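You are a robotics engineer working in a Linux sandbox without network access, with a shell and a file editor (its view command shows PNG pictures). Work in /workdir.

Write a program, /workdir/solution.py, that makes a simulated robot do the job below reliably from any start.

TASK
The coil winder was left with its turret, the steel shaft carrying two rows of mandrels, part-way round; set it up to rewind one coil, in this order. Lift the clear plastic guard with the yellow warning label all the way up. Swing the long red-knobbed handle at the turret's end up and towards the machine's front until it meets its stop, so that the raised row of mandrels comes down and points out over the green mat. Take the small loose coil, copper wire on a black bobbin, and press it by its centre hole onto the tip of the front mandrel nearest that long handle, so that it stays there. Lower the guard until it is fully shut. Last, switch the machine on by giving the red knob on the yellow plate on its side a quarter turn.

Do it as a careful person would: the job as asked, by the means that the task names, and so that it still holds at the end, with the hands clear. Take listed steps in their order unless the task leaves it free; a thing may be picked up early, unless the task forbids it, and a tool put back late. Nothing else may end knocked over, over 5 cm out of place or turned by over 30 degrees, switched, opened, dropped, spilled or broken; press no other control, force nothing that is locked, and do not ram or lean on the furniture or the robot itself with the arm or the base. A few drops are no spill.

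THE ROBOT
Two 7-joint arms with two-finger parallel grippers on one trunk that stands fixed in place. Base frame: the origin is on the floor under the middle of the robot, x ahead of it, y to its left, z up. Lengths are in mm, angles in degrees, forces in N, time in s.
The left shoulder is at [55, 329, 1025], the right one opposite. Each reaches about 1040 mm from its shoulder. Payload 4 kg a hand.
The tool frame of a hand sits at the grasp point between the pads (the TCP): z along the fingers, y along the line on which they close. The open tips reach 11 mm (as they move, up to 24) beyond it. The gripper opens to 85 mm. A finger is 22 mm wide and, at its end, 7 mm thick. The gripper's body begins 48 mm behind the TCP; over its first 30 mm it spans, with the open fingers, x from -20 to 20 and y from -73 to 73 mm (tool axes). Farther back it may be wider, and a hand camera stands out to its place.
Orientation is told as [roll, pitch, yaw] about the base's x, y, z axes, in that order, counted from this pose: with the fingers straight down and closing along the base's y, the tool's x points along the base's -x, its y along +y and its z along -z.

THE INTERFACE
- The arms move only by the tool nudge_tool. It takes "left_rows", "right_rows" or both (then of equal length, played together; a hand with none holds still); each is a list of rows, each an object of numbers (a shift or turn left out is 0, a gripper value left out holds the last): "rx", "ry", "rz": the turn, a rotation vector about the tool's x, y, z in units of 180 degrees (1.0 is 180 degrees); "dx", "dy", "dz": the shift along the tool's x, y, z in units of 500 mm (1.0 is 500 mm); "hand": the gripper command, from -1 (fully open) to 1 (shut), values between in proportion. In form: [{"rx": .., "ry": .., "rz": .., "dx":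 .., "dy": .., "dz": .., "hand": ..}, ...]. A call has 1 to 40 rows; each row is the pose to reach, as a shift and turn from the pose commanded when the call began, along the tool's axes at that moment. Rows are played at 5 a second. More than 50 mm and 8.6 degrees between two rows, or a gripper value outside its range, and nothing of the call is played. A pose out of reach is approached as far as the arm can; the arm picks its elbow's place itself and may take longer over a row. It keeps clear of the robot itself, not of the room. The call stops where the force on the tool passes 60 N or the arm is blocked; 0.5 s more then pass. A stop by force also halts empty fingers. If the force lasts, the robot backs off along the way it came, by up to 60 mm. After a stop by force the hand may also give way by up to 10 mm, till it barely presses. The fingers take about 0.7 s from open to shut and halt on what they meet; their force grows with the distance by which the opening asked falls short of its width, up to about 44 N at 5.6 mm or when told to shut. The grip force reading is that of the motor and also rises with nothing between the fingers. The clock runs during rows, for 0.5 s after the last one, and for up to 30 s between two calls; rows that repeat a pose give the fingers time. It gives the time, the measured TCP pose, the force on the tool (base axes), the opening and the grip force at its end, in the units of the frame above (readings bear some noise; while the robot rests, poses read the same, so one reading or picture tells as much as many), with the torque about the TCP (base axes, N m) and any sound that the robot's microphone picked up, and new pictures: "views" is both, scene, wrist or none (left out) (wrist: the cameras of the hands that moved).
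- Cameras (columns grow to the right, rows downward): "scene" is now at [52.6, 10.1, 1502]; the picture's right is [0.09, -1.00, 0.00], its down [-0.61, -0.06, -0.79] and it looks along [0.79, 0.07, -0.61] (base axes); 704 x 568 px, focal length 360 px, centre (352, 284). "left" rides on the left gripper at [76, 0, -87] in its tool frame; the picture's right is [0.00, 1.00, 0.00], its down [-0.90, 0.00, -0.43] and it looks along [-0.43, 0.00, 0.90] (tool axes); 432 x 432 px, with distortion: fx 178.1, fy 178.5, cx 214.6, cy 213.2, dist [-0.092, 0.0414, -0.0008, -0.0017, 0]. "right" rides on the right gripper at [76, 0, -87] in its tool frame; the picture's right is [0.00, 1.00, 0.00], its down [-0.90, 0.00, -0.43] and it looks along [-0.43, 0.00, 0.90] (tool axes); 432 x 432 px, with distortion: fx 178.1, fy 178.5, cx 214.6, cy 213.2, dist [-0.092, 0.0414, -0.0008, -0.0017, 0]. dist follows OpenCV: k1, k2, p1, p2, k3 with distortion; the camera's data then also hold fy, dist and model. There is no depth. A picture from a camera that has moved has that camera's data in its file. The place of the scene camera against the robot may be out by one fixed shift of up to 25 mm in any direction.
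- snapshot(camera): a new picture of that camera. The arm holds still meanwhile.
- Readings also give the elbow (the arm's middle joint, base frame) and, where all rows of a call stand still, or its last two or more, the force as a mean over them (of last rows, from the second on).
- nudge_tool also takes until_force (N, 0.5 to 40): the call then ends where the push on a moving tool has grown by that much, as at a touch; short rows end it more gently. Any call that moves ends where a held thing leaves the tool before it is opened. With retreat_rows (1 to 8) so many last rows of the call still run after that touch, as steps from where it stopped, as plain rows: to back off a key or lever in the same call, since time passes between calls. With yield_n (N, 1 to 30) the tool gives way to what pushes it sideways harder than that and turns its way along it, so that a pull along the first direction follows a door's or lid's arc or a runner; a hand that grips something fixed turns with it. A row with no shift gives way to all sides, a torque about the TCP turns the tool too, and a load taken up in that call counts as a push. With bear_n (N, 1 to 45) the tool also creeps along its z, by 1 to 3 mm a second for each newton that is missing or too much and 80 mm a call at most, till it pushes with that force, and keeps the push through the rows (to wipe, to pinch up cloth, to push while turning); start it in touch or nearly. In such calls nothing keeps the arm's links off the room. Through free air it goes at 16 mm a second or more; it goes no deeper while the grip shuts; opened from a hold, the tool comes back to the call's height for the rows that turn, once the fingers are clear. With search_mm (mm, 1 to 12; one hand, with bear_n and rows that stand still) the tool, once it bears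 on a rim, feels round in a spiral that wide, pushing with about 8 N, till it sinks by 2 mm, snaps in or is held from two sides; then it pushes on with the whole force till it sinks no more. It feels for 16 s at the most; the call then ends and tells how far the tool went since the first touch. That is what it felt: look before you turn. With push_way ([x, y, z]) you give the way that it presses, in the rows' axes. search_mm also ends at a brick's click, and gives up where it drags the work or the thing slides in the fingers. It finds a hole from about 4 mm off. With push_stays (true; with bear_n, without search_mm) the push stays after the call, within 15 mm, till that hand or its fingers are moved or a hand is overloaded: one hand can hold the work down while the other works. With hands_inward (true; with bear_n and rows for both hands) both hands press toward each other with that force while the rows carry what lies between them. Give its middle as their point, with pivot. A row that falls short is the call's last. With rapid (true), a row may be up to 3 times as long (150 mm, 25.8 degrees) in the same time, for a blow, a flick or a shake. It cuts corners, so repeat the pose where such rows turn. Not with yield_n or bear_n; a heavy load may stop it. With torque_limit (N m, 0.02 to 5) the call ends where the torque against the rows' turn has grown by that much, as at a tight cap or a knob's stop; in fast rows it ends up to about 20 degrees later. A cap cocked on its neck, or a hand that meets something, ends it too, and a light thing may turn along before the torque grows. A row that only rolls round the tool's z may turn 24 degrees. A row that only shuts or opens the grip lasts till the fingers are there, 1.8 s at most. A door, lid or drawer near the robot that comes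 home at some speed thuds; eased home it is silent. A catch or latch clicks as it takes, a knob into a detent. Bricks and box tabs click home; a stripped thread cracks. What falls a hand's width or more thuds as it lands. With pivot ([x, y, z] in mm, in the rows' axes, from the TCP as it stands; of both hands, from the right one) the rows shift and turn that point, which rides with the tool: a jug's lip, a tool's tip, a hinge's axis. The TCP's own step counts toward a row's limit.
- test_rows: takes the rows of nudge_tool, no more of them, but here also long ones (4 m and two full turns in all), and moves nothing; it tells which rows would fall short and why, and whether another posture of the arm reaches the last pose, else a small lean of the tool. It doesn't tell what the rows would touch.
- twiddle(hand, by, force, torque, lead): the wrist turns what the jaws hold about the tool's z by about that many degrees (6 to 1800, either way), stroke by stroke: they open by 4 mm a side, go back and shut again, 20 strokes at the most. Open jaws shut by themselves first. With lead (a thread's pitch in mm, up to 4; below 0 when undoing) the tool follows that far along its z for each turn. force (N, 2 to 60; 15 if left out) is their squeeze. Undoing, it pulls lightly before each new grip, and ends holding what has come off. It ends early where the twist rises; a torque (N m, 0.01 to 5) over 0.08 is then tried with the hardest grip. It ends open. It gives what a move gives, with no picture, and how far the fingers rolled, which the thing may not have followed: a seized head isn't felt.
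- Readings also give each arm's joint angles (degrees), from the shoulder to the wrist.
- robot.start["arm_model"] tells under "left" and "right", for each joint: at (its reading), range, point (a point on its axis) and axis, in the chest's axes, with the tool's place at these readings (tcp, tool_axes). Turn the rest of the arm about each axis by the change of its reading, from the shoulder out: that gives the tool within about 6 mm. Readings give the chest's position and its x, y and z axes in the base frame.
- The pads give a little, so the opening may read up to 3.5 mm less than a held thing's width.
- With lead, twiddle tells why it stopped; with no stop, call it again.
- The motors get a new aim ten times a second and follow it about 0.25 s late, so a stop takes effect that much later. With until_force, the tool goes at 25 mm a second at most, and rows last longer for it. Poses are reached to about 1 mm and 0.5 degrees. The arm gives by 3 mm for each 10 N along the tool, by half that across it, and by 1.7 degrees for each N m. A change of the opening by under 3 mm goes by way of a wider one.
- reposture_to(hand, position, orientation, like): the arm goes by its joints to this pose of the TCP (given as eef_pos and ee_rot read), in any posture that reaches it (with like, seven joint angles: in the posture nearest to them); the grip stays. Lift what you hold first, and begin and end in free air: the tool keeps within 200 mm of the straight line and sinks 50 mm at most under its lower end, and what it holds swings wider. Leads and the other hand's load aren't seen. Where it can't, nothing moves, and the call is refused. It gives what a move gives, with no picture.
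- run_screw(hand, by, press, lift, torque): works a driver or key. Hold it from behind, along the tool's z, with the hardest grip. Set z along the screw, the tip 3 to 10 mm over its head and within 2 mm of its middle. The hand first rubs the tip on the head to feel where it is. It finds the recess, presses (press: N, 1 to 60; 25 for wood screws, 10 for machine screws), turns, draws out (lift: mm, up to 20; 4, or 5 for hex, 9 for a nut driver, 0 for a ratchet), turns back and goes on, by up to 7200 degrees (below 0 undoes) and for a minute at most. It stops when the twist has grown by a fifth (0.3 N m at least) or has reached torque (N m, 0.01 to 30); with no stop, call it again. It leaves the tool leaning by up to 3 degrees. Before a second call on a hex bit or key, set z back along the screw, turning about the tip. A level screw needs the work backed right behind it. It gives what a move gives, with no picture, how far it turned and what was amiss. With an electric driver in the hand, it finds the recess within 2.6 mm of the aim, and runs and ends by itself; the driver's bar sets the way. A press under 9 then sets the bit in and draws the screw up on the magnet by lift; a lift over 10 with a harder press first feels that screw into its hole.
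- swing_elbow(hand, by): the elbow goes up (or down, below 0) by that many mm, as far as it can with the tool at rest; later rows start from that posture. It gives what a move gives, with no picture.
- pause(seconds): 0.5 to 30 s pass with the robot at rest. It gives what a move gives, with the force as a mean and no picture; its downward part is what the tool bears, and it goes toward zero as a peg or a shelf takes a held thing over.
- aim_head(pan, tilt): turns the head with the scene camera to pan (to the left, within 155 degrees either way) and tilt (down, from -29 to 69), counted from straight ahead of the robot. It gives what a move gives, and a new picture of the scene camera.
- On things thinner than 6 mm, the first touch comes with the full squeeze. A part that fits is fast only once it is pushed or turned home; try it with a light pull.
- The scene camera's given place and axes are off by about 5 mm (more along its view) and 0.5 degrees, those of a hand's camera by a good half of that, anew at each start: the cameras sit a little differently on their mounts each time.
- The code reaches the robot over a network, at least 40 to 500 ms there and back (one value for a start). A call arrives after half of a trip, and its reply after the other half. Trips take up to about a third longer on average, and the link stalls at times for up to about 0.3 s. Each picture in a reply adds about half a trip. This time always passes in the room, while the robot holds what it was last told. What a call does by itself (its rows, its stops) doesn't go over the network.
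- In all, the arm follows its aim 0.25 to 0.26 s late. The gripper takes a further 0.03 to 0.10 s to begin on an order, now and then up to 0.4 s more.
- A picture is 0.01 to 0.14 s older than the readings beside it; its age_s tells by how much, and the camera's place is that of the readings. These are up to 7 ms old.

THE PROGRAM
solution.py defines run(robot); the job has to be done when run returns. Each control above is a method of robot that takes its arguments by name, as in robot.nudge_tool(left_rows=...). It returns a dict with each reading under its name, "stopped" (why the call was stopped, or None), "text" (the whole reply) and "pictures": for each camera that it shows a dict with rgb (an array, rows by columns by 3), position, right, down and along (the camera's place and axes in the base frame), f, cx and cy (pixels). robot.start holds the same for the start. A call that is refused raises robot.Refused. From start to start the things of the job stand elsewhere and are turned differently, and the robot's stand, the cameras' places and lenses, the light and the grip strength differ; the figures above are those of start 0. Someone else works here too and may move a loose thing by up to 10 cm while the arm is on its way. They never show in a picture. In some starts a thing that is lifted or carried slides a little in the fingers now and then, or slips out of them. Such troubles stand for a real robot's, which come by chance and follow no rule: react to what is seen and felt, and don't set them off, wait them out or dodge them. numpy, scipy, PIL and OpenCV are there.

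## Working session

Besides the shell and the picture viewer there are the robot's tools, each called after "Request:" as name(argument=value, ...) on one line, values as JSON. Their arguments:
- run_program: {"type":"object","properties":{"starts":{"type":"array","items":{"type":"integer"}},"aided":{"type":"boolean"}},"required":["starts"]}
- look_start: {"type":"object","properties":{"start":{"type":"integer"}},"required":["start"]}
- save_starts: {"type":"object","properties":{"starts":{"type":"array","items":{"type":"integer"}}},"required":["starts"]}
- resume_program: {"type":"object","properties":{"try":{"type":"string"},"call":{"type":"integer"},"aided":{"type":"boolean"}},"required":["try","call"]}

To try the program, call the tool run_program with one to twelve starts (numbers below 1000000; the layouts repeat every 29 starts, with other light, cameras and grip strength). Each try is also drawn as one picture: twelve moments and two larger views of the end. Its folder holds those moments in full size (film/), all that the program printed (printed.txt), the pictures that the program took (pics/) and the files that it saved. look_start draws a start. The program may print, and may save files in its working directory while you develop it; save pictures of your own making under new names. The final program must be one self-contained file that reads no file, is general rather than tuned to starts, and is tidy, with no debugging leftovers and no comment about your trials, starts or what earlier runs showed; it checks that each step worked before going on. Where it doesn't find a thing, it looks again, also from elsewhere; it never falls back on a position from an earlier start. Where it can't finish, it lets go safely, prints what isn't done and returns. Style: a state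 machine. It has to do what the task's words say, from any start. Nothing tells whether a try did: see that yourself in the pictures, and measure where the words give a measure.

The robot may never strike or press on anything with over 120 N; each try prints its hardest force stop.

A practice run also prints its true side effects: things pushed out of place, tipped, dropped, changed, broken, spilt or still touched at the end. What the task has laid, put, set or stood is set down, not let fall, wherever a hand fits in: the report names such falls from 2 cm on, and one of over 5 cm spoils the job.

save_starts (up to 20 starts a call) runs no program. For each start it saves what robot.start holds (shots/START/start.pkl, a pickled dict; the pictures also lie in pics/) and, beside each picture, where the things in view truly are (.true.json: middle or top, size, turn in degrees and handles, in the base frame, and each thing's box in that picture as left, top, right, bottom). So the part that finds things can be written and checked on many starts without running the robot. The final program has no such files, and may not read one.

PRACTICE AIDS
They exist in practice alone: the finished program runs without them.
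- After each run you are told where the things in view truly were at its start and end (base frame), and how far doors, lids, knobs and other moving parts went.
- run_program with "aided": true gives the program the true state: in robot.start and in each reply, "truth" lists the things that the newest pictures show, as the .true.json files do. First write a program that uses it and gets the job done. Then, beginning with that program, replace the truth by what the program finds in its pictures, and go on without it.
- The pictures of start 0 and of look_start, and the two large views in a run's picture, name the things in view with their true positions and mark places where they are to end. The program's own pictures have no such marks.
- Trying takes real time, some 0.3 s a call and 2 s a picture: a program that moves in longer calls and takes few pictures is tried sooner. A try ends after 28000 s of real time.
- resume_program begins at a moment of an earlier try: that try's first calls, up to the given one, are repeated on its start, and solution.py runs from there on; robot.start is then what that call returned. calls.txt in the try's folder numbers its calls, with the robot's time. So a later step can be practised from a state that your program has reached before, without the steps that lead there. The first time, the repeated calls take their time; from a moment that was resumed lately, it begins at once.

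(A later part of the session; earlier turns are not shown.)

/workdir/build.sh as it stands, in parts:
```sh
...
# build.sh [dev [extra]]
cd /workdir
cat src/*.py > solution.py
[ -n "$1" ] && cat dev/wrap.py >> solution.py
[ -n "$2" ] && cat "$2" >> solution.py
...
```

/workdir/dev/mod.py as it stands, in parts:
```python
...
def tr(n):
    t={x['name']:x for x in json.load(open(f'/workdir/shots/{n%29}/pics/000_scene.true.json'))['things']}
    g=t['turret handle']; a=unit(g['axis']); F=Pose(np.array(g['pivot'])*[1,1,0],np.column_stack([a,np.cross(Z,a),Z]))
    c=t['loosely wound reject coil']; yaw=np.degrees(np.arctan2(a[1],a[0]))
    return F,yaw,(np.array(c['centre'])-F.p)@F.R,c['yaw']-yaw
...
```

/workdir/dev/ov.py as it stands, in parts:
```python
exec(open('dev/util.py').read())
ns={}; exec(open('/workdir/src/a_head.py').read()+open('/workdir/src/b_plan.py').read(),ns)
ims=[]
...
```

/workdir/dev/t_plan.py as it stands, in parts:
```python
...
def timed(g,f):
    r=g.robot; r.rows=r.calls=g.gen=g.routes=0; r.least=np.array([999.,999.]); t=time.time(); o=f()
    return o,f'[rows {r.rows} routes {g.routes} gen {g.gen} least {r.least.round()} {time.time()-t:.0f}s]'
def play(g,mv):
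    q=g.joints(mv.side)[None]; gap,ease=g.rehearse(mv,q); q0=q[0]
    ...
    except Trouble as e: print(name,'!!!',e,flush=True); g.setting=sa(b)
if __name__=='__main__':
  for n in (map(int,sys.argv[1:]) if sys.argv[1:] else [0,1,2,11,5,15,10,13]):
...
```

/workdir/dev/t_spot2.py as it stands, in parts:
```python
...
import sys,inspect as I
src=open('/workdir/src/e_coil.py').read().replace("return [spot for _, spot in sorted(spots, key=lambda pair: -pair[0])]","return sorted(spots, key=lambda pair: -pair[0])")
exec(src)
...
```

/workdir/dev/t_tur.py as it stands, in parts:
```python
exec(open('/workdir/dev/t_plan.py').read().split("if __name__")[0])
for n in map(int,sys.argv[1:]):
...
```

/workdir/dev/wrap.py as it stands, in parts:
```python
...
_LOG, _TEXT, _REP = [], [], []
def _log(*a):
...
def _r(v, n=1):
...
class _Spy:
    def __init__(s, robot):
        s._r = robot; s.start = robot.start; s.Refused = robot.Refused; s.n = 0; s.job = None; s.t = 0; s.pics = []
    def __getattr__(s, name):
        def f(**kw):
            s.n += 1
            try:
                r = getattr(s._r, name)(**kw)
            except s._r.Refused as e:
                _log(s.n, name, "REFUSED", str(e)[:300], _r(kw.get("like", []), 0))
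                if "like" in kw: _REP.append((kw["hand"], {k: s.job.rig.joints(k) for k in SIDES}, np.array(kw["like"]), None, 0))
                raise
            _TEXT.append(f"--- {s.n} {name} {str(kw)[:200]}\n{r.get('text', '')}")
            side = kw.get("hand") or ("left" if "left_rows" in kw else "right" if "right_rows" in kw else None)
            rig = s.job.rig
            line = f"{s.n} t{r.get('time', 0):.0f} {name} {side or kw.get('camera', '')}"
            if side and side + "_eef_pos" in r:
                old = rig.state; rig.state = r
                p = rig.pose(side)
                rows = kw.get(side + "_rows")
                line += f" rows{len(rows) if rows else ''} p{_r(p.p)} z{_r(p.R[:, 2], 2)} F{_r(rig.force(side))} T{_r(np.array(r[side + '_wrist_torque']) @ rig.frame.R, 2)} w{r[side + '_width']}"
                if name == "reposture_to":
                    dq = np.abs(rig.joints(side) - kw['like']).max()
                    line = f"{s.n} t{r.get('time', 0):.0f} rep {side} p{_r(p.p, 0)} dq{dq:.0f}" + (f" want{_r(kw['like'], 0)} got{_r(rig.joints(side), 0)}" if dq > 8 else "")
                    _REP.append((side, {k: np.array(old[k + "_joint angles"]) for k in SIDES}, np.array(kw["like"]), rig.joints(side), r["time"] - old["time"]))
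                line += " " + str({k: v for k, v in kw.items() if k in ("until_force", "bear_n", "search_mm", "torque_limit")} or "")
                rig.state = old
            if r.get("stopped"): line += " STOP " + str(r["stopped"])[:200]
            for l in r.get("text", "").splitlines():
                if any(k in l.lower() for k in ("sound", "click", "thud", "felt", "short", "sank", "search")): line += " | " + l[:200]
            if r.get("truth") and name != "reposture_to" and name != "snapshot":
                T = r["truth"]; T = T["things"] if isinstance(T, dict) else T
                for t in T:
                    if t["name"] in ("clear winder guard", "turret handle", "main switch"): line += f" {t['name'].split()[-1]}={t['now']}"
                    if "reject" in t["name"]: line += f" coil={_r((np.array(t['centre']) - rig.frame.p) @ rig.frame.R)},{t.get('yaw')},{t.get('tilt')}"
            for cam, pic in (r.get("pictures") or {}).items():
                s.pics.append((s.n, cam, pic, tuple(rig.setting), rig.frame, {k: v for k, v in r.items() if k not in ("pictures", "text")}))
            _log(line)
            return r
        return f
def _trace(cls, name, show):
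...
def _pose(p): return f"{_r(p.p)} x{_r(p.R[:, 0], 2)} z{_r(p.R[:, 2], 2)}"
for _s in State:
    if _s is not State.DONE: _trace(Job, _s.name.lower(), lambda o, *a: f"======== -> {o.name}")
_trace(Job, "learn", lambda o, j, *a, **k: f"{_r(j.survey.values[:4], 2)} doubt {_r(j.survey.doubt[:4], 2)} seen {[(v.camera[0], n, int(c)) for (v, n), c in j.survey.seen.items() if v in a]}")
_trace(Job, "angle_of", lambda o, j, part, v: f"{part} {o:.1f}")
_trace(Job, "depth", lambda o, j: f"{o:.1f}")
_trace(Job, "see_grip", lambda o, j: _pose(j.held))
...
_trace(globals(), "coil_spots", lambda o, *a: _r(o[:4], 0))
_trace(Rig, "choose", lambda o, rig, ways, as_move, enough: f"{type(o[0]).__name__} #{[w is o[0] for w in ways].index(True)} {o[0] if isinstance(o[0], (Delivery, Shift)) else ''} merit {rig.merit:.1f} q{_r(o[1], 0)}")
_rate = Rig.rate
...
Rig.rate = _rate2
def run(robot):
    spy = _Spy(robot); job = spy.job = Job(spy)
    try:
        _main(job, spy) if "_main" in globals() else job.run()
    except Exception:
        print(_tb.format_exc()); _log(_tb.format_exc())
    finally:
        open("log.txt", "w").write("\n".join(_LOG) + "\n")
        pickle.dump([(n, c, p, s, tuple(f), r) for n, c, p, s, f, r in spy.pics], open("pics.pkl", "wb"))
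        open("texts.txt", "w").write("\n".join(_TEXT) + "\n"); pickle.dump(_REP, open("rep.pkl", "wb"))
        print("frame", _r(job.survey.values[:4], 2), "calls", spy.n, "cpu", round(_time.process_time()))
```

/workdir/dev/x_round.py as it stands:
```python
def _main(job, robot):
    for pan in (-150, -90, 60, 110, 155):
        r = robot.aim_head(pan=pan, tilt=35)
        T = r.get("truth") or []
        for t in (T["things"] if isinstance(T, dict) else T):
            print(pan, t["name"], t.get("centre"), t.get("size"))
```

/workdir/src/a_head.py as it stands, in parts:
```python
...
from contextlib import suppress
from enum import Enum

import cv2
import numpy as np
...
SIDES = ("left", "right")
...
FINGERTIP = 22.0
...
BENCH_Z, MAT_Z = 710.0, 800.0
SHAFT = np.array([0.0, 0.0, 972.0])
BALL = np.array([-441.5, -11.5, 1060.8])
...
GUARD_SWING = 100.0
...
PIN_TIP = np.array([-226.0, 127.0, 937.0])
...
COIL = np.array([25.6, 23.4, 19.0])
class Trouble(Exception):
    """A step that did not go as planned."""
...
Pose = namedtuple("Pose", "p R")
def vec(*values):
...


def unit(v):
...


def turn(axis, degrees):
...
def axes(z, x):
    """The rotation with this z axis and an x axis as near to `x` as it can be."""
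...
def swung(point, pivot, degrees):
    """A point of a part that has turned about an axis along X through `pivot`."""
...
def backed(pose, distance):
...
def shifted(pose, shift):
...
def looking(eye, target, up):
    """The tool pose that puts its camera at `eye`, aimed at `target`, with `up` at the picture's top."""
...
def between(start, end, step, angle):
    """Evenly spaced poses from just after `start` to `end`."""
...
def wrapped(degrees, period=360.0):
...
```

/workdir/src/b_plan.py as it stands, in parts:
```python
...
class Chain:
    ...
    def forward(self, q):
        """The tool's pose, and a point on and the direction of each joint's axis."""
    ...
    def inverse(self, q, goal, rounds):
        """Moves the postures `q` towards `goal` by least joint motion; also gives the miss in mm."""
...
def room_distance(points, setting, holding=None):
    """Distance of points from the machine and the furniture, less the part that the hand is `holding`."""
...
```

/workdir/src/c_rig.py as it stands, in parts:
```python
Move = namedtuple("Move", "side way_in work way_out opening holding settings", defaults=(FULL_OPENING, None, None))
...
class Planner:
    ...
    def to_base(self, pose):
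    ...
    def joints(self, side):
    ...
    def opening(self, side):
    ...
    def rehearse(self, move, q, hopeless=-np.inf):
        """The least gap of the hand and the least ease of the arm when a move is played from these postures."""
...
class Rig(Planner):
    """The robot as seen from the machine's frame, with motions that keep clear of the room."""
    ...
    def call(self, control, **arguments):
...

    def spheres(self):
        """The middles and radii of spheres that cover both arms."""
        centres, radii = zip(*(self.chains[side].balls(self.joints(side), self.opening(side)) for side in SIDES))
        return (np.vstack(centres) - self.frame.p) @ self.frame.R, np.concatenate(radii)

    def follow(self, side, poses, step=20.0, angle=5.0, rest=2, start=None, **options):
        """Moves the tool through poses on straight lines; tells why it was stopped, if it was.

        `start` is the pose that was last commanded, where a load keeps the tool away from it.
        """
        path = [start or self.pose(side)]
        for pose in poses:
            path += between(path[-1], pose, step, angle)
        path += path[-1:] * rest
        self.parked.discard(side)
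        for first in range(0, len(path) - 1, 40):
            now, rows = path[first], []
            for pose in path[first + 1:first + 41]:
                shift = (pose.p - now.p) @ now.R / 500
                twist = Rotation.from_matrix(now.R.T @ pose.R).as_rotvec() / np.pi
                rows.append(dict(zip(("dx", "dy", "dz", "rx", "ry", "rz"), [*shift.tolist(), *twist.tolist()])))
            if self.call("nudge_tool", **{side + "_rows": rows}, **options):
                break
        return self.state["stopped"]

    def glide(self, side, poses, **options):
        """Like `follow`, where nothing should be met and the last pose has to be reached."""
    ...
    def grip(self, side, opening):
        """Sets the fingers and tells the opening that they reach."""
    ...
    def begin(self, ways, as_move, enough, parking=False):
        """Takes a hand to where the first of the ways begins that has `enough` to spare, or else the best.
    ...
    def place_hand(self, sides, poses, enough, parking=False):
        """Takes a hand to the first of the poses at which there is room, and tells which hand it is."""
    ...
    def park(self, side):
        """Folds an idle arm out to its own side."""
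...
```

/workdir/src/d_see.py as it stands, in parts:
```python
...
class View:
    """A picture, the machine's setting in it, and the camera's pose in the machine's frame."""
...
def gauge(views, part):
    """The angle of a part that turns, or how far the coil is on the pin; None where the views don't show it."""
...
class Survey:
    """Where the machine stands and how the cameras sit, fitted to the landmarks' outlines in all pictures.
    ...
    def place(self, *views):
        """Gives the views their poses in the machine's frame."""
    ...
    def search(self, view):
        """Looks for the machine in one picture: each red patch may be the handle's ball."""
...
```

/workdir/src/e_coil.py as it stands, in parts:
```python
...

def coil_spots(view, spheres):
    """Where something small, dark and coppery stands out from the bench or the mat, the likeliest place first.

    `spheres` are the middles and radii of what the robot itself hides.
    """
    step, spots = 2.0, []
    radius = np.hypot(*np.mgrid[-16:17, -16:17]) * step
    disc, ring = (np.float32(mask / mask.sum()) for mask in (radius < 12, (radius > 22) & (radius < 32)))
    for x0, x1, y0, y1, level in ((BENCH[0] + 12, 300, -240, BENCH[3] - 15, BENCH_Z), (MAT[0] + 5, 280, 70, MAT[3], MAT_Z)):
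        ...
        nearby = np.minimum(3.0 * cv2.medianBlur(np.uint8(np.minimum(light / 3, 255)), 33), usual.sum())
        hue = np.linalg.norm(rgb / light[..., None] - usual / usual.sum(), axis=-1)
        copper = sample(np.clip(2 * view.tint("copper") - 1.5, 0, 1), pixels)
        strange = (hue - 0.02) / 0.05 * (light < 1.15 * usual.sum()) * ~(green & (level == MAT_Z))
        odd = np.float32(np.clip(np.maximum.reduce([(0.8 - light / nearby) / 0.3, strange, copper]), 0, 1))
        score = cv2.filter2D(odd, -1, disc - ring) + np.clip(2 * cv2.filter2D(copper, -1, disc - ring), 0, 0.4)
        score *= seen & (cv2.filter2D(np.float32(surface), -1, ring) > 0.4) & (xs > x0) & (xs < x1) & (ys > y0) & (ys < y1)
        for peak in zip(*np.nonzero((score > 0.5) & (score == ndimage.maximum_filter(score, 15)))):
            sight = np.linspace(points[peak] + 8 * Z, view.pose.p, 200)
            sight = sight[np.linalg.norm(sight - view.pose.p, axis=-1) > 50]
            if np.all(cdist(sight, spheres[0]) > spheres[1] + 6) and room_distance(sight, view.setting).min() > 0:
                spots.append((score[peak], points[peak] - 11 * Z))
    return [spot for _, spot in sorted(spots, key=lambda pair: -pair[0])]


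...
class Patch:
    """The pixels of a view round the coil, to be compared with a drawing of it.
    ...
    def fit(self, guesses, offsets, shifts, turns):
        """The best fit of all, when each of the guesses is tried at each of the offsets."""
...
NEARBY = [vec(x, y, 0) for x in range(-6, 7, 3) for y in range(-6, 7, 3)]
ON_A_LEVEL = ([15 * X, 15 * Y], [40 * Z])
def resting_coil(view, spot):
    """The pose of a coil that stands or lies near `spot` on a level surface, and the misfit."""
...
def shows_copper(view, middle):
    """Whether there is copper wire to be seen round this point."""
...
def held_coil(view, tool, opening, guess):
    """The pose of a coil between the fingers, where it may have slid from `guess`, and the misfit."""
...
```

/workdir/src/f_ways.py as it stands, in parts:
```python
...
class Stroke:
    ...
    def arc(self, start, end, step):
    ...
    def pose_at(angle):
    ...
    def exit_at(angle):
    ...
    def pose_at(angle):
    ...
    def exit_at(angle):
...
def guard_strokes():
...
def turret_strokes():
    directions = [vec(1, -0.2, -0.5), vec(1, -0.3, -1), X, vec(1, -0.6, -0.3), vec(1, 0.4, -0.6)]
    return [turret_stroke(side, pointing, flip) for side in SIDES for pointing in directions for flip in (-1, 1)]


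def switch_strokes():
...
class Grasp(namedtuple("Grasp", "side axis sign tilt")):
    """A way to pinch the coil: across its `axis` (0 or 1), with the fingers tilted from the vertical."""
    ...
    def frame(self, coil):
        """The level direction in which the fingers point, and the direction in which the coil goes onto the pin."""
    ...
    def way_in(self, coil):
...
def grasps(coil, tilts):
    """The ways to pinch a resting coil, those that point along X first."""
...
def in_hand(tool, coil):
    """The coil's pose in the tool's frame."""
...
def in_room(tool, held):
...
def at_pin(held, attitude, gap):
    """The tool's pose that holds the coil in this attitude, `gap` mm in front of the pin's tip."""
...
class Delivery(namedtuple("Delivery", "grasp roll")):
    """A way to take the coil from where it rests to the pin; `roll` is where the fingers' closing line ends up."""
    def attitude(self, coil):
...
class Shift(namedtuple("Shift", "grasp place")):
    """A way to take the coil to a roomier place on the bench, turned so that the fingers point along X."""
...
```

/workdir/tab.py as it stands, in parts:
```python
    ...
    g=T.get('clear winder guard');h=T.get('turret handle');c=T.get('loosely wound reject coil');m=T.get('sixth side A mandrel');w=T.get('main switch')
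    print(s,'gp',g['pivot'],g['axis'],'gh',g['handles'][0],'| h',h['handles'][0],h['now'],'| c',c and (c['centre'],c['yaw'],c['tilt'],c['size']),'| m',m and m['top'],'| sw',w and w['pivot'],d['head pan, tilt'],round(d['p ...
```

```bash
cd /workdir && sed -i 's/directions = \[vec(1, -0.2, -0.5), vec(1, -0.3, -1), X, vec(1, -0.6, -0.3), vec(1, 0.4, -0.6)\]/directions = [vec(1, -0.3, -1), vec(1, -0.2, -0.5), vec(1, -0.6, -0.3), vec(1, 0.4, -0.6)]/' src/f_ways.py && cat > src/g_job.py <<'EOF'


# ---------------------------------------------------------------- the job

ROOM = {"guard": 7, "turret": 30, "switch": 15, "coil": 14}
"""The gap in mm that is enough for the hand that works on each part."""
SLACK = {"guard": 6, "turret": 5, "switch": 20}
"""How far in degrees a part may seem to be from its stop in a picture."""
HOME = 14.0
"""From how many mm on the pin the coil counts as pressed on."""


class State(Enum):
    FIND_MACHINE = "finding the machine"
    SIZE_UP = "measuring where the machine stands"
    RAISE_GUARD = "lifting the guard"
    SWING_TURRET = "swinging the turret to its stop"
    FIND_COIL = "finding the coil"
    TAKE_COIL = "taking the coil"
    PRESS_COIL = "pressing the coil onto the mandrel"
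    CHECK_COIL = "making sure that the coil is home"
    SHUT_GUARD = "shutting the guard"
    SWITCH_ON = "switching the machine on"
    LOOK_OVER = "checking the result"
    DONE = "done"


class Job:
    """The state machine. Each state's method checks its own result and returns the next state."""

    TRIES = {State.TAKE_COIL: 10, State.PRESS_COIL: 5}
    AFTER_TROUBLE = dict.fromkeys((State.TAKE_COIL, State.PRESS_COIL, State.CHECK_COIL), State.FIND_COIL)
    GOOD_FIT = 0.45

    def __init__(self, robot):
        self.robot, self.rig, self.survey = robot, Rig(robot), Survey()
        self.turret_moved, self.shifts = False, 0
        self.coil = self.carry = self.attitude = self.held = None

    def run(self):
        state, failures = State.FIND_MACHINE, Counter()
        while state is not State.DONE:
            try:
                state = getattr(self, state.name.lower())()
            except (Trouble, self.robot.Refused) as trouble:
                print(f"Trouble with {state.value}: {trouble}")
                failures[state] += 1
                if failures[state] >= self.TRIES.get(state, 4):
                    return self.give_up(state)
                state = self.AFTER_TROUBLE.get(state, state)
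        print("Done: the turret is at its stop, the coil on its mandrel, the guard shut and the machine on.")

    def give_up(self, state):
        """Sets down what is held, takes the arms out of the way and tells what is left."""
        if state is not State.FIND_MACHINE:
            for step in (self.put_back, *(partial(self.rig.park, side) for side in SIDES)):
                with suppress(Trouble, self.robot.Refused):
                    step()
        left = list(State)[list(State).index(state):-1]
        print("Not done: " + "; ".join(step.value for step in left) + ".")

    # Looking

    def view(self, camera):
        setting = self.rig.setting if self.turret_moved else self.rig.setting._replace(turret=None)
        view = View(camera, self.robot.snapshot(camera=camera)["pictures"][camera], setting)
        self.survey.place(view)
        return view

    def learn(self, *views, reaches=(6, 3)):
        """Adds views to the survey."""
        self.survey.views += views
        self.survey.fit(reaches)
        self.rig.frame = self.survey.frame
        if not self.turret_moved:
            self.rig.setting = self.rig.setting._replace(turret=self.survey.turret)

    def stand_back(self):
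        """Takes both arms out of the way, and gives the view from the head."""
        for side in SIDES[::-1]:
            self.rig.park(side)
        return self.view("scene")

    def look_at(self, target, offsets, enough=35):
        """A view of a point, from the first of these offsets at which a hand finds room."""
        ups = [X, vec(1, -1, 0), vec(1, 1, 0), -Y, Y, -X]
        poses = [looking(target + offset, target, up + 0.5 * Z) for offset in offsets for up in ups]
        return self.view(self.rig.place_hand(SIDES, poses, enough))

    def angle_of(self, part, views):
        """Reads the angle of the guard, the turret or the switch from views, and from close by if they fail."""
        angle = gauge(views, part)
        if angle is None:
            middle = SCALES[part][1].mean((0, 1))
            closer = self.look_at(middle, [vec(-260, 120, 160), vec(-300, 0, 80), vec(-160, 60, 280)])
            angle = gauge([closer, self.stand_back()], part)
        if angle is None:
            raise Trouble(f"the {part} is not to be seen")
        return angle

    # The machine

    def find_machine(self):
        pan, tilt = self.rig.state["head pan, tilt"]
        for aim in ((pan, tilt), (0, 40), (-45, 40), (45, 40), (-90, 40), (90, 40)):
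            if aim != (pan, tilt):
                self.rig.call("aim_head", pan=aim[0], tilt=aim[1])
            scene = self.view("scene")
            if self.survey.search(scene):
                self.survey.views = []
                self.learn(scene, reaches=(30, 15, 6))
                self.learn(*(self.view(side) for side in SIDES), reaches=(35, 25, 15, 8, 4, 3))
                if sum(count >= 12 for count in self.survey.seen.values()) >= 3:
                    return State.SIZE_UP
        raise Trouble("the machine is not to be seen")

    def size_up(self):
        ball = swung(BALL, SHAFT, self.rig.setting.turret)
        for offset in (vec(-130, 90, 150), vec(-40, 160, 170), vec(-170, 0, 110)):
            self.learn(self.look_at(ball + vec(40, 0, -20), [offset, 1.3 * offset]), reaches=(10, 5, 3))
            if self.survey.doubt[:2].max() < 1.6:
                return State.RAISE_GUARD
        raise Trouble("the pictures don't agree well enough")

    def setting_with(self, part, angle):
        return self.rig.setting._replace(**{part: angle}) if part in Setting._fields else self.rig.setting

    def drive(self, stroke, start, end, sign):
        """Swings a held part home, nudges it on until it goes no farther, and eases off."""
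        rig, side, nudge = self.rig, stroke.side, 3.0
        slow = end - sign * min(12, abs(end - start))
        stopped = rig.follow(side, stroke.arc(start, slow, 3.7)[1:] + stroke.arc(slow, end, 0.7)[1:])
        aim, angle = end, stroke.angle(rig.pose(side))
        for _ in range(7):
            if stopped or np.linalg.norm(rig.force(side)) > 32 or abs(rig.torque(side)[0]) > 0.7:
                break
            stopped = rig.follow(side, stroke.arc(aim, aim + sign * nudge, 0.7)[1:], start=stroke.pose_at(aim))
            aim, before, angle = aim + sign * nudge, angle, stroke.angle(rig.pose(side))
            if sign * (angle - before) < nudge / 4 or sign * (angle - end) > 2 * nudge:
                break
        if stopped:
            raise Trouble(f"the {stroke.holding} was not brought home: {stopped}")
        rig.follow(side, [rig.pose(side)], step=5, angle=2, start=stroke.pose_at(aim))

    def let_go(self, part, stroke):
        """Opens the hand and draws it back, and notes where the part is then; a guard left halfway is lowered first."""
        rig, side = self.rig, stroke.side
        angle = stroke.angle(rig.pose(side))
        if part == "guard" and abs(rig.opening(side) - stroke.width) < 4 and 10 < angle < GUARD_SWING - 15:
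            rig.follow(side, stroke.arc(angle, 0, 2))
            angle = stroke.angle(rig.pose(side))
        rig.grip(side, stroke.opening)
        hold = stroke.pose_at(angle).p
        out = np.linalg.norm(rig.pose(side).p - hold)
        rig.follow(side, [pose for pose in stroke.exit_at(angle) if np.linalg.norm(pose.p - hold) > out], step=12)
        close = self.view(side)
        seen = gauge([close, self.view("scene")], part)
        rig.setting = self.setting_with(part, angle if seen is None else seen)
        return close

    def swing(self, part, strokes, start, end):
        """Takes hold of a part, swings it against its stop at `end`, lets go and checks that it stays there."""
        rig, sign = self.rig, 1 if end > 0 else -1
        start = end - sign * max(sign * (end - start), 0)
        stroke = rig.begin(strokes, lambda way: way.move(start, end, partial(self.setting_with, part)), ROOM[part])
        self.learn(self.view(stroke.side))
        try:
            rig.glide(stroke.side, stroke.exit_at(start)[::-1] + [stroke.pose_at(start)], step=12, rest=3)
            if abs(rig.grip(stroke.side, 0) - stroke.width) > 4:
                raise Trouble(f"the fingers missed the {stroke.holding}")
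            self.turret_moved |= part == "turret"
            self.drive(stroke, start, end, sign)
        finally:
            close = self.let_go(part, stroke)
            seen = self.angle_of(part, [close, self.stand_back()])
            rig.setting = self.setting_with(part, seen)
        if abs(seen - end) > SLACK[part]:
            raise Trouble(f"the {part} is at {seen:.0f} degrees")
        rig.setting = self.setting_with(part, end)
        close.setting = rig.setting if self.turret_moved else rig.setting._replace(turret=None)
        self.learn(close)

    def raise_guard(self):
        self.swing("guard", guard_strokes(), self.rig.setting.guard, GUARD_SWING)
        return State.SWING_TURRET

    def swing_turret(self):
        self.swing("turret", turret_strokes(), self.rig.setting.turret, 0.0)
        return State.FIND_COIL

    def shut_guard(self):
        self.swing("guard", guard_strokes(), self.rig.setting.guard, 0.0)
        return State.SWITCH_ON

    def switch_on(self):
        start = self.angle_of("switch", [self.stand_back()])
        self.swing("switch", switch_strokes(), 0.0 if start < SLACK["switch"] else start, 90.0)
        return State.LOOK_OVER

    def look_over(self):
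        scene = self.stand_back()
        for part, angle in (("guard", 0), ("turret", 0), ("switch", 90)):
            if abs(self.angle_of(part, [scene]) - angle) > SLACK[part]:
                raise Trouble(f"the {part} has moved")
        if gauge([scene], "coil") is None and self.coil_depth() is None:
            raise Trouble("the coil is not on its mandrel")
        self.stand_back()
        return State.DONE

    # Finding the coil

    def overviews(self):
        yield self.stand_back()
        for target in (vec(-300, 250, BENCH_Z), vec(-150, 170, MAT_Z), vec(-150, 420, BENCH_Z), vec(-370, -60, BENCH_Z)):
            try:
                yield self.look_at(target, [vec(-200, 140, 260), vec(-260, 40, 260), vec(-120, 120, 320)])
            except Trouble:
                continue

    def inspect(self, spot):
        """Looks at a spot aslant, and again where the coil turns out to be; tells whether it was found."""
        bearings = [180, 140, 100, 215]
        for _ in range(3):
            offsets = [turn(Z, bearing) @ vec(size, 0, 0.9 * size) for size in (170, 215) for bearing in bearings]
            offsets = [offset for offset in offsets if in_sight(spot + 19 * Z, spot + offset, self.rig.setting)]
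            view = self.look_at(spot, offsets, enough=25)
            self.learn(view)
            spots = [near for near in coil_spots(view, self.rig.spheres())
                     if np.linalg.norm(near - spot) < 170 and shows_copper(view, near + 10 * Z)]
            if spots and np.linalg.norm(spots[0] - spot) > 45:
                spot = spots[0]
                continue
            if spots:
                self.coil, misfit = resting_coil(view, spots[0])
                if misfit < self.GOOD_FIT:
                    return True
            bearings = bearings[2:] + bearings[:2]
            if bearings[0] == 180:
                break
        return False

    def find_coil(self):
        self.put_back()
        for view in self.overviews():
            if view.camera == "scene" and gauge([view], "coil") is not None:
                return State.CHECK_COIL
            for spot in coil_spots(view, self.rig.spheres())[:2]:
                with suppress(Trouble):
                    if self.inspect(spot):
                        return State.TAKE_COIL
        raise Trouble("the coil is not to be seen")

    # Carrying the coil

    def track(self, side):
        """Makes sure that the coil is still where it was seen, and takes its pose from this closer view."""
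        patch = Patch(self.view(side), self.coil.p, (self.rig.pose(side), self.rig.opening(side)))
        coil, misfit = patch.fit([self.coil], NEARBY, *ON_A_LEVEL)
        if misfit > self.GOOD_FIT or np.linalg.norm(coil.p - self.coil.p) > 7:
            raise Trouble("the coil is no longer where it was")
        self.coil = coil

    def pick(self, way):
        """Pinches the coil; gives the move that it is to make."""
        rig, grasp, side = self.rig, way.grasp, way.grasp.side
        self.track(side)
        try:
            rig.glide(side, grasp.way_in(self.coil), step=12)
            self.track(side)
            rig.glide(side, grasp.way_in(self.coil)[1:], rest=1)
            rig.glide(side, [grasp.pose(self.coil)], step=4)
            if not self.is_coil(rig.grip(side, 0)):
                raise Trouble("the fingers missed the coil")
        except Trouble:
            rig.grip(side, Grasp.OPENING)
            rig.follow(side, grasp.way_in(self.coil)[::-1], step=12)
            raise
        tool, move = rig.pose(side), way.move(self.coil)
        self.held = in_hand(tool, self.coil)
        self.held.p[1] = 0
        self.carry = move._replace(work=move.work[:1])
        return move

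    @staticmethod
    def is_coil(opening):
        return COIL[1] - 3.5 < opening < COIL[0] + 3

    def check_grip(self):
        if not self.is_coil(self.rig.opening(self.carry.side)):
            self.held = None
            raise Trouble("the coil slipped out of the fingers")

    def see_grip(self):
        """Measures how the coil sits in the fingers."""
        side = self.carry.side
        view, tool = self.view(side), self.rig.pose(side)
        coil, _ = held_coil(view, tool, self.rig.opening(side), in_room(tool, self.held))
        self.held = in_hand(tool, coil)

    def take_along(self, poses):
        """Carries the coil through poses, and notes them as the way back."""
        for pose in poses:
            try:
                self.rig.glide(self.carry.side, [pose], step=16, rest=1)
            finally:
                self.check_grip()
            self.carry.work.append(pose)

    def set_down(self, rest):
        """Lowers the coil from just above until it rests, lets go and draws back."""
        rig, side, above = self.rig, self.carry.side, shifted(rest, 12 * Z)
        rig.follow(side, [above, shifted(rest, -2 * Z)], step=2, until_force=4)
        rig.grip(side, Grasp.OPENING)
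        self.held = None
        rig.follow(side, [above, backed(above, 70)], step=12)

    def put_back(self):
        """Returns a coil that is held to where it was taken from."""
        if self.held is not None:
            rest, *way = self.carry.work
            self.rig.follow(self.carry.side, way[::-1], step=16)
            self.set_down(rest)

    def take_coil(self):
        coil = self.coil
        deliveries = [Delivery(grasp, roll) for grasp in grasps(coil, (45, 35, 55)) for roll in (Z, -Z, X, -X)]
        shifts = [Shift(grasp, place) for grasp in grasps(coil, (45, 25, 60, 0)) for place in ((-300, 330), (-330, 280))]
        way = self.rig.begin(deliveries + shifts * (self.shifts < 3), lambda way: way.move(coil), ROOM["coil"])
        move = self.pick(way)
        if isinstance(way, Shift):
            self.shifts += 1
            self.take_along(move.work[1:])
            self.set_down(move.way_out[0])
            return State.FIND_COIL
        self.attitude = way.attitude(self.coil)
        self.take_along(move.work[1:3])
        self.see_grip()
        self.take_along(move.work[3:])
        return State.PRESS_COIL

    # Pressing the coil on

    def depth(self):
        """How far the held coil is on the pin, going by the hand's pose."""
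        return PIN_TIP[1] + COIL[2] / 2 - in_room(self.rig.pose(self.carry.side), self.held).p[1]

    def bear(self, side, pose, force):
        """Pushes from this pose along the pin until the force is reached; the hand then eases off by itself."""
        self.rig.follow(side, [shifted(pose, -8 * Y), shifted(pose, -52 * Y)], step=1.6, angle=2, rest=0, until_force=force)

    def push(self):
        """Feels for the pin with the coil's hole and presses the coil home; tells whether it went home."""
        rig, side = self.rig, self.carry.side
        for _ in range(2):
            rig.glide(side, [at_pin(self.held, self.attitude, 8)], step=8)
        self.bear(side, at_pin(self.held, self.attitude, 8), 4)
        self.check_grip()
        rim, way = min(self.depth(), 2), (-Y @ rig.pose(side).R).tolist()
        rig.call("nudge_tool", **{side + "_rows": [{}] * 4}, bear_n=22, push_way=way, search_mm=7)
        for force in (28, 34, 38, 40):
            self.check_grip()
            before = self.depth()
            if before < rim + 3:
                return False
            R = at_pin(self.held, self.attitude, 0).R
            self.bear(side, Pose(in_room(rig.pose(side), self.held).p - R @ self.held.p, R), force)
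            if self.depth() > HOME and self.depth() - before < 1.5:
                break
        return self.depth() > HOME

    def press_coil(self):
        rig, side = self.rig, self.carry.side
        for _ in range(3):
            self.see_grip()
            try:
                if self.push():
                    rig.grip(side, Grasp.OPENING)
                    self.held = None
            finally:
                rig.follow(side, [shifted(rig.pose(side), 45 * Y)], step=5)
            if self.held is None:
                rig.follow(side, [backed(rig.pose(side), 50)])
                return State.CHECK_COIL
            self.check_grip()
        raise Trouble("the coil does not go onto the mandrel")

    def coil_depth(self):
        """How far the coil is seen to be on the pin, or None if it is not there."""
        view = self.look_at(PIN_TIP, [vec(-210, 20, 90), vec(-220, 60, 60), vec(-170, 50, 170)], enough=25)
        self.learn(view)
        return gauge([view], "coil")

    def press_home(self):
        """Presses on the coil's end with the shut fingertips."""
        rig = self.rig
        tips = [backed(Pose(PIN_TIP, axes(pointing, up)), FINGERTIP)
                for pointing in (vec(0.5, -1, -0.3), vec(1, -1, 0)) for up in (Z, -Z)]
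        moves = [Move(side, [shifted(tip, 70 * Y)], [shifted(tip, 28 * Y), tip], [], 0, "coil") for side in SIDES for tip in tips]
        move = rig.begin(moves, lambda move: move, ROOM["coil"])
        rig.glide(move.side, move.work[:1], step=8)
        rig.follow(move.side, [shifted(move.work[1], -35 * Y)], step=1.6, rest=0, until_force=32)
        rig.follow(move.side, move.way_in, step=8)

    def check_coil(self):
        depth = self.coil_depth()
        if depth is not None and depth < HOME:
            self.press_home()
            depth = self.coil_depth()
        if depth is None or depth < HOME:
            raise Trouble("the coil is not fast on the mandrel")
        return State.SHUT_GUARD


def run(robot):
    Job(robot).run()
EOF
python3 - <<'EOF'
def sub(path, old, new):
    s=open(path).read(); assert s.count(old)==1,(path,old[:60],s.count(old)); open(path,'w').write(s.replace(old,new))
import os; os.chdir('/workdir')
sub('src/a_head.py','from enum import Enum\n','from enum import Enum\nfrom functools import partial\n')
sub('src/c_rig.py','''    def spheres(self):''','''    def torque(self, side):
        return np.array(self.state[side + "_wrist_torque"]) @ self.frame.R

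    def spheres(self):''')
sub('src/e_coil.py','''def coil_spots(view, spheres):''','''def in_sight(point, eye, setting, spheres=None):
    """Whether neither the machine nor the spheres, given as middles and radii, stand between a point and a camera."""
    sight = np.linspace(point, eye - 50 * unit(eye - point), 200)
    free = spheres is None or np.all(cdist(sight, spheres[0]) > spheres[1] + 6)
    return free and room_distance(sight, setting).min() > 0


def coil_spots(view, spheres):''')
sub('src/e_coil.py','''            sight = np.linspace(points[peak] + 8 * Z, view.pose.p, 200)
            sight = sight[np.linalg.norm(sight - view.pose.p, axis=-1) > 50]
            if np.all(cdist(sight, spheres[0]) > spheres[1] + 6) and room_distance(sight, view.setting).min() > 0:
''','''            if in_sight(points[peak] + 8 * Z, view.pose.p, view.setting, spheres):
''')
s=open('dev/wrap.py').read()
a=s.index('_trace(Rig, "choose"'); b=s.index('def run(robot):')
s=s[:a]+'''_trace(Rig, "begin", lambda o, rig, ways, *a, **k: f"{type(o).__name__} #{[w is o for w in ways].index(True)} {getattr(o, 'side', '')} {o if isinstance(o, (Delivery, Shift)) else ''} merit {rig.merit:.1f} {'park' if (len(a) > 2 and a[2]) else ''}")
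_trace(globals(), "gauge", lambda o, views, part: f"{part} {o if o is None else round(o, 1)} {[v.camera[0] for v in views]} each {[(lambda x: x if x is None else round(x, 1))(_gauge([v], part)) for v in views]}")
_rate = Rig.rate
def _rate2(rig, move):
    out = _rate(rig, move); rig.merit = out[0]; return out
Rig.rate = _rate2
_travel = Rig.travel
def _travel2(rig, move, wanted, goals):
    rig.robot.quiet = []; rig.routes = 0; t = _time.process_time(); least = np.array([999., 999.])
    try:
        out = _travel(rig, move, wanted, goals)
    finally:
        lines, rig.robot.quiet = rig.robot.quiet, None
        for l in lines:
            if "STOP" in l or "|" in l: _log(l)
    gap, ease = rig.rehearse(move, rig.joints(move.side)[None])
    _log(f"{rig.robot.n} t{rig.state['time']:.0f} travel {move.side} {'ok' if out else 'FAILED'} calls {len(lines)} routes {rig.routes} cpu {_time.process_time() - t:.0f} wanted {wanted:.0f} gap {gap[0]:.0f} ease {ease[0]:.0f} p{_r(rig.pose(move.side).p, 0)} q{_r(rig.joints(move.side), 0)}")
    return out
Rig.travel = _travel2
_route = Rig.route
def _route2(rig, *a):
    rig.routes += 1; return _route(rig, *a)
Rig.route = _route2
_follow = Rig.follow
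def _follow2(rig, side, poses, *a, **k):
    q0 = rig.joints(side); here = rig.pose(side)
    out = _follow(rig, side, poses, *a, **k)
    if rig.robot.quiet is not None and poses:
        q = q0[None]; off = rig.chains[side].forward(q0)[0].p - rig.to_base(here).p
        for s0, s1 in zip([here] + poses, poses):
            for w in between(s0, s1, 10, 2): q = rig.chains[side].inverse(q, shifted(rig.to_base(w), off), 2)[0]
        dq = np.abs(q[0] - rig.joints(side)).max(); miss = np.linalg.norm(rig.pose(side).p - poses[-1].p)
        _REP.append((side, q0, [tuple(rig.to_base(p)) for p in poses], rig.joints(side), q[0]))
        if dq > 6 or miss > 4: _log(f"   ?? dq {dq:.0f} miss {miss:.0f} from {_r(q0, 0)} want {_r(q[0], 0)} got {_r(rig.joints(side), 0)}")
    return out
Rig.follow = _follow2
'''+s[b:]
s=s.replace('for _s in State:','_gauge = gauge\nfor _s in State:')
s=s.replace('_trace(Job, "angle_of", lambda o, j, part, v: f"{part} {o:.1f}")\n','')
s=s.replace("s.t = 0; s.pics = []","s.t = 0; s.pics = []; s.quiet = None")
s=s.replace("            _log(line)\n","            _log(line) if s.quiet is None else s.quiet.append(line)\n")
s=s.replace('''                if "like" in kw: _REP.append((kw["hand"], {k: s.job.rig.joints(k) for k in SIDES}, np.array(kw["like"]), None, 0))\n''','')
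a=s.index('                if name == "reposture_to":'); b=s.index('                line += " " + str({k')
s=s[:a]+s[b:]
s=s.replace('''                if any(k in l.lower() for k in ("sound", "click", "thud", "felt", "short", "sank", "search")): line''','''                if not l.startswith("stopped") and any(k in l.lower() for k in ("sound", "heard", "felt", "short", "sank", "search", "reach")): line''')
s=s.replace('str(r["stopped"])[:200]','str(r["stopped"]).split("): ")[-1][:40]')
open('dev/wrap.py','w').write(s)
EOF
cat > lg.sh <<'EOF'
#!/bin/sh
# lg.sh run : log without snapshots
grep -vE "^[0-9]+ t[0-9]+ snapshot|>> depth|>> track|>> begin.* park$" /workdir/runs/$1/log.txt | sed -E 's/nudge_tool //' | cut -c1-${2:-200}
EOF
./build.sh dev
```

```text
1603 solution.py
```

```bash
cd /workdir && cat > dev/t_coil.py <<'EOF'
exec(open('/workdir/dev/t_plan.py').read().split("if __name__")[0])
for n in map(int,sys.argv[1:]):
    g=rig(n); g.park('right'); g.park('left'); g.setting=Setting(100,0)
    F,yaw,c,cy=tr(n); coil=Pose(c,turn(Z,cy)); 
    deliveries = [Delivery(grasp, roll) for grasp in grasps(coil, (45, 35, 55)) for roll in (Z, -Z, X, -X)]
    shifts = [Shift(grasp, place) for grasp in grasps(coil, (45, 25, 60, 0)) for place in ((-300, 330), (-330, 280))]
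    W=deliveries+shifts
    try:
        w,txt=timed(g,lambda:g.begin(W,lambda w:w.move(coil),ROOM['coil'])); mv=w.move(coil)
        print(n,round(yaw),c.round(),round(wrapped(cy,90)),type(w).__name__,[x is w for x in W].index(True),w.grasp,txt,play(g,mv),flush=True)
    except Trouble as e: print(n,round(yaw),c.round(),round(wrapped(cy,90)),'!!!',e,flush=True)
EOF
export OMP_NUM_THREADS=1; nohup python3 -W ignore dev/t_coil.py $(seq 0 28) > v/coil.txt 2>&1 &
```

```text
(no output)
```

Request:
run_program(starts=[0,13], aided=true)

```text
start 0: the program ran to its end; ended at 406 s after 141 calls; force stops 0; side effects: none; picture: runs/016_start0/film.png
truly, at the start (base frame, mm): clear winder guard middle [920.0, -141.0, 1077.0], turned to -0.0 degrees (shut 0.0, open 100.0); turret handle middle [908.0, 32.0, 972.0], turned to 80.0 degrees (shut 0.0, open 180.0); loosely wound reject coil middle [624.0, 438.0, 719.0], turned 118.0 degrees; sixth side A mandrel top [674.0, 85.0, 1083.0], turned -180.0 degrees; main switch middle [562.0, -275.0, 945.0], turned to 0.0 degrees (shut 0.0, open 90.0); sixth winding flyer middle [674.0, -144.0, 1007.0], turned to 0.0 degrees (shut 0.0, open 360.0)
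truly, at the end (base frame, mm): clear winder guard middle [920.0, -141.0, 1077.0], turned to -0.0 degrees (shut 0.0, open 100.0); turret handle middle [908.0, 33.0, 973.0], turned to 0.0 degrees (shut 0.0, open 180.0); loosely wound reject coil middle [674.0, 152.0, 937.0], turned -37.0 degrees; sixth side A mandrel top [674.0, 152.0, 941.0], turned -180.0 degrees; main switch middle [562.0, -275.0, 945.0], turned to 90.0 degrees (shut 0.0, open 90.0)
truly, parts that move: clear winder guard turns from 0 (shut) to 100 (open) degrees: -0 at the start, -0 to 100 on the way, -0 at the end; turret handle turns from 0 (shut) to 180 (open) degrees: 80 at the start, -0 to 80 on the way, 0 at the end; main switch turns from 0 (shut) to 90 (open) degrees: 0 at the start, 0 to 90 on the way, 90 at the end; sixth winding flyer turns from 0 (shut) to 360 (open) degrees: 0 at the start, 0 to 0 on the way, 0 at the end; fifth winding flyer turns from 0 (shut) to 360 (open) degrees: 0 at the start, 0 to 0 on the way, 0 at the end; fourth winding flyer turns from 0 (shut) to 360 (open) degrees: 0 at the start, 0 to 0 on the way, 0 at the end; third winding flyer turns from 0 (shut) to 360 (open) degrees: 0 at the start, 0 to 0 on the way, 0 at the end; second winding flyer turns from 0 (shut) to 360 (open) degrees: 0 at the start, 0 to 0 on the way, 0 at the end
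Done: the turret is at its stop, the coil on its mandrel, the guard shut and the machine on.
frame [900.87, 34.37, 0.12, 79.94] calls 141 cpu 33

start 13: the program ran to its end; ended at 351 s after 138 calls; force stops 0; side effects: none; picture: runs/016_start13/film.png
truly, at the start (base frame, mm): clear winder guard middle [551.0, -750.0, 1077.0], turned to -0.0 degrees (shut 0.0, open 100.0); turret handle middle [665.0, -619.0, 972.0], turned to 80.0 degrees (shut 0.0, open 180.0); loosely wound reject coil middle [686.0, -181.0, 719.0], turned 6.0 degrees; sixth side A mandrel top [536.0, -417.0, 1083.0], turned 135.0 degrees; main switch middle [203.0, -592.0, 945.0], turned to 0.0 degrees (shut 0.0, open 90.0); sixth winding flyer middle [375.0, -578.0, 1007.0], turned to 0.0 degrees (shut 0.0, open 360.0); fifth winding flyer middle [446.0, -649.0, 1007.0], turned to 0.0 degrees (shut 0.0, open 360.0); fourth winding flyer middle [516.0, -719.0, 1007.0], turned to 0.0 degrees (shut 0.0, open 360.0); empty bobbin middle [472.0, -556.0, 831.0], turned -32.0 degrees; empty bobbin middle [469.0, -593.0, 809.0], turned -110.0 degrees
truly, at the end (base frame, mm): clear winder guard middle [551.0, -750.0, 1077.0], turned to -0.0 degrees (shut 0.0, open 100.0); turret handle middle [665.0, -618.0, 973.0], turned to 0.0 degrees (shut 0.0, open 180.0); loosely wound reject coil middle [584.0, -370.0, 937.0], turned -135.0 degrees; sixth side A mandrel top [584.0, -369.0, 941.0], turned 135.0 degrees; main switch middle [203.0, -592.0, 945.0], turned to 90.0 degrees (shut 0.0, open 90.0); coil winder plug middle [-231.0, -981.0, 950.0], turned 135.0 degrees; coil winder cord middle [-103.0, -898.0, 779.0]
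truly, parts that move: clear winder guard turns from 0 (shut) to 100 (open) degrees: -0 at the start, -0 to 100 on the way, -0 at the end; turret handle turns from 0 (shut) to 180 (open) degrees: 80 at the start, -0 to 80 on the way, 0 at the end; main switch turns from 0 (shut) to 90 (open) degrees: 0 at the start, 0 to 90 on the way, 90 at the end; sixth winding flyer turns from 0 (shut) to 360 (open) degrees: 0 at the start, 0 to 0 on the way, 0 at the end; fifth winding flyer turns from 0 (shut) to 360 (open) degrees: 0 at the start, 0 to 0 on the way, 0 at the end; fourth winding flyer turns from 0 (shut) to 360 (open) degrees: 0 at the start, 0 to 0 on the way, 0 at the end; third winding flyer turns from 0 (shut) to 360 (open) degrees: 0 at the start, 0 to 0 on the way, 0 at the end; second winding flyer turns from 0 (shut) to 360 (open) degrees: 0 at the start, 0 to 0 on the way, 0 at the end
Done: the turret is at its stop, the coil on its mandrel, the guard shut and the machine on.
frame [661.18, -612.58, -44.78, 80.01] calls 138 cpu 37
```

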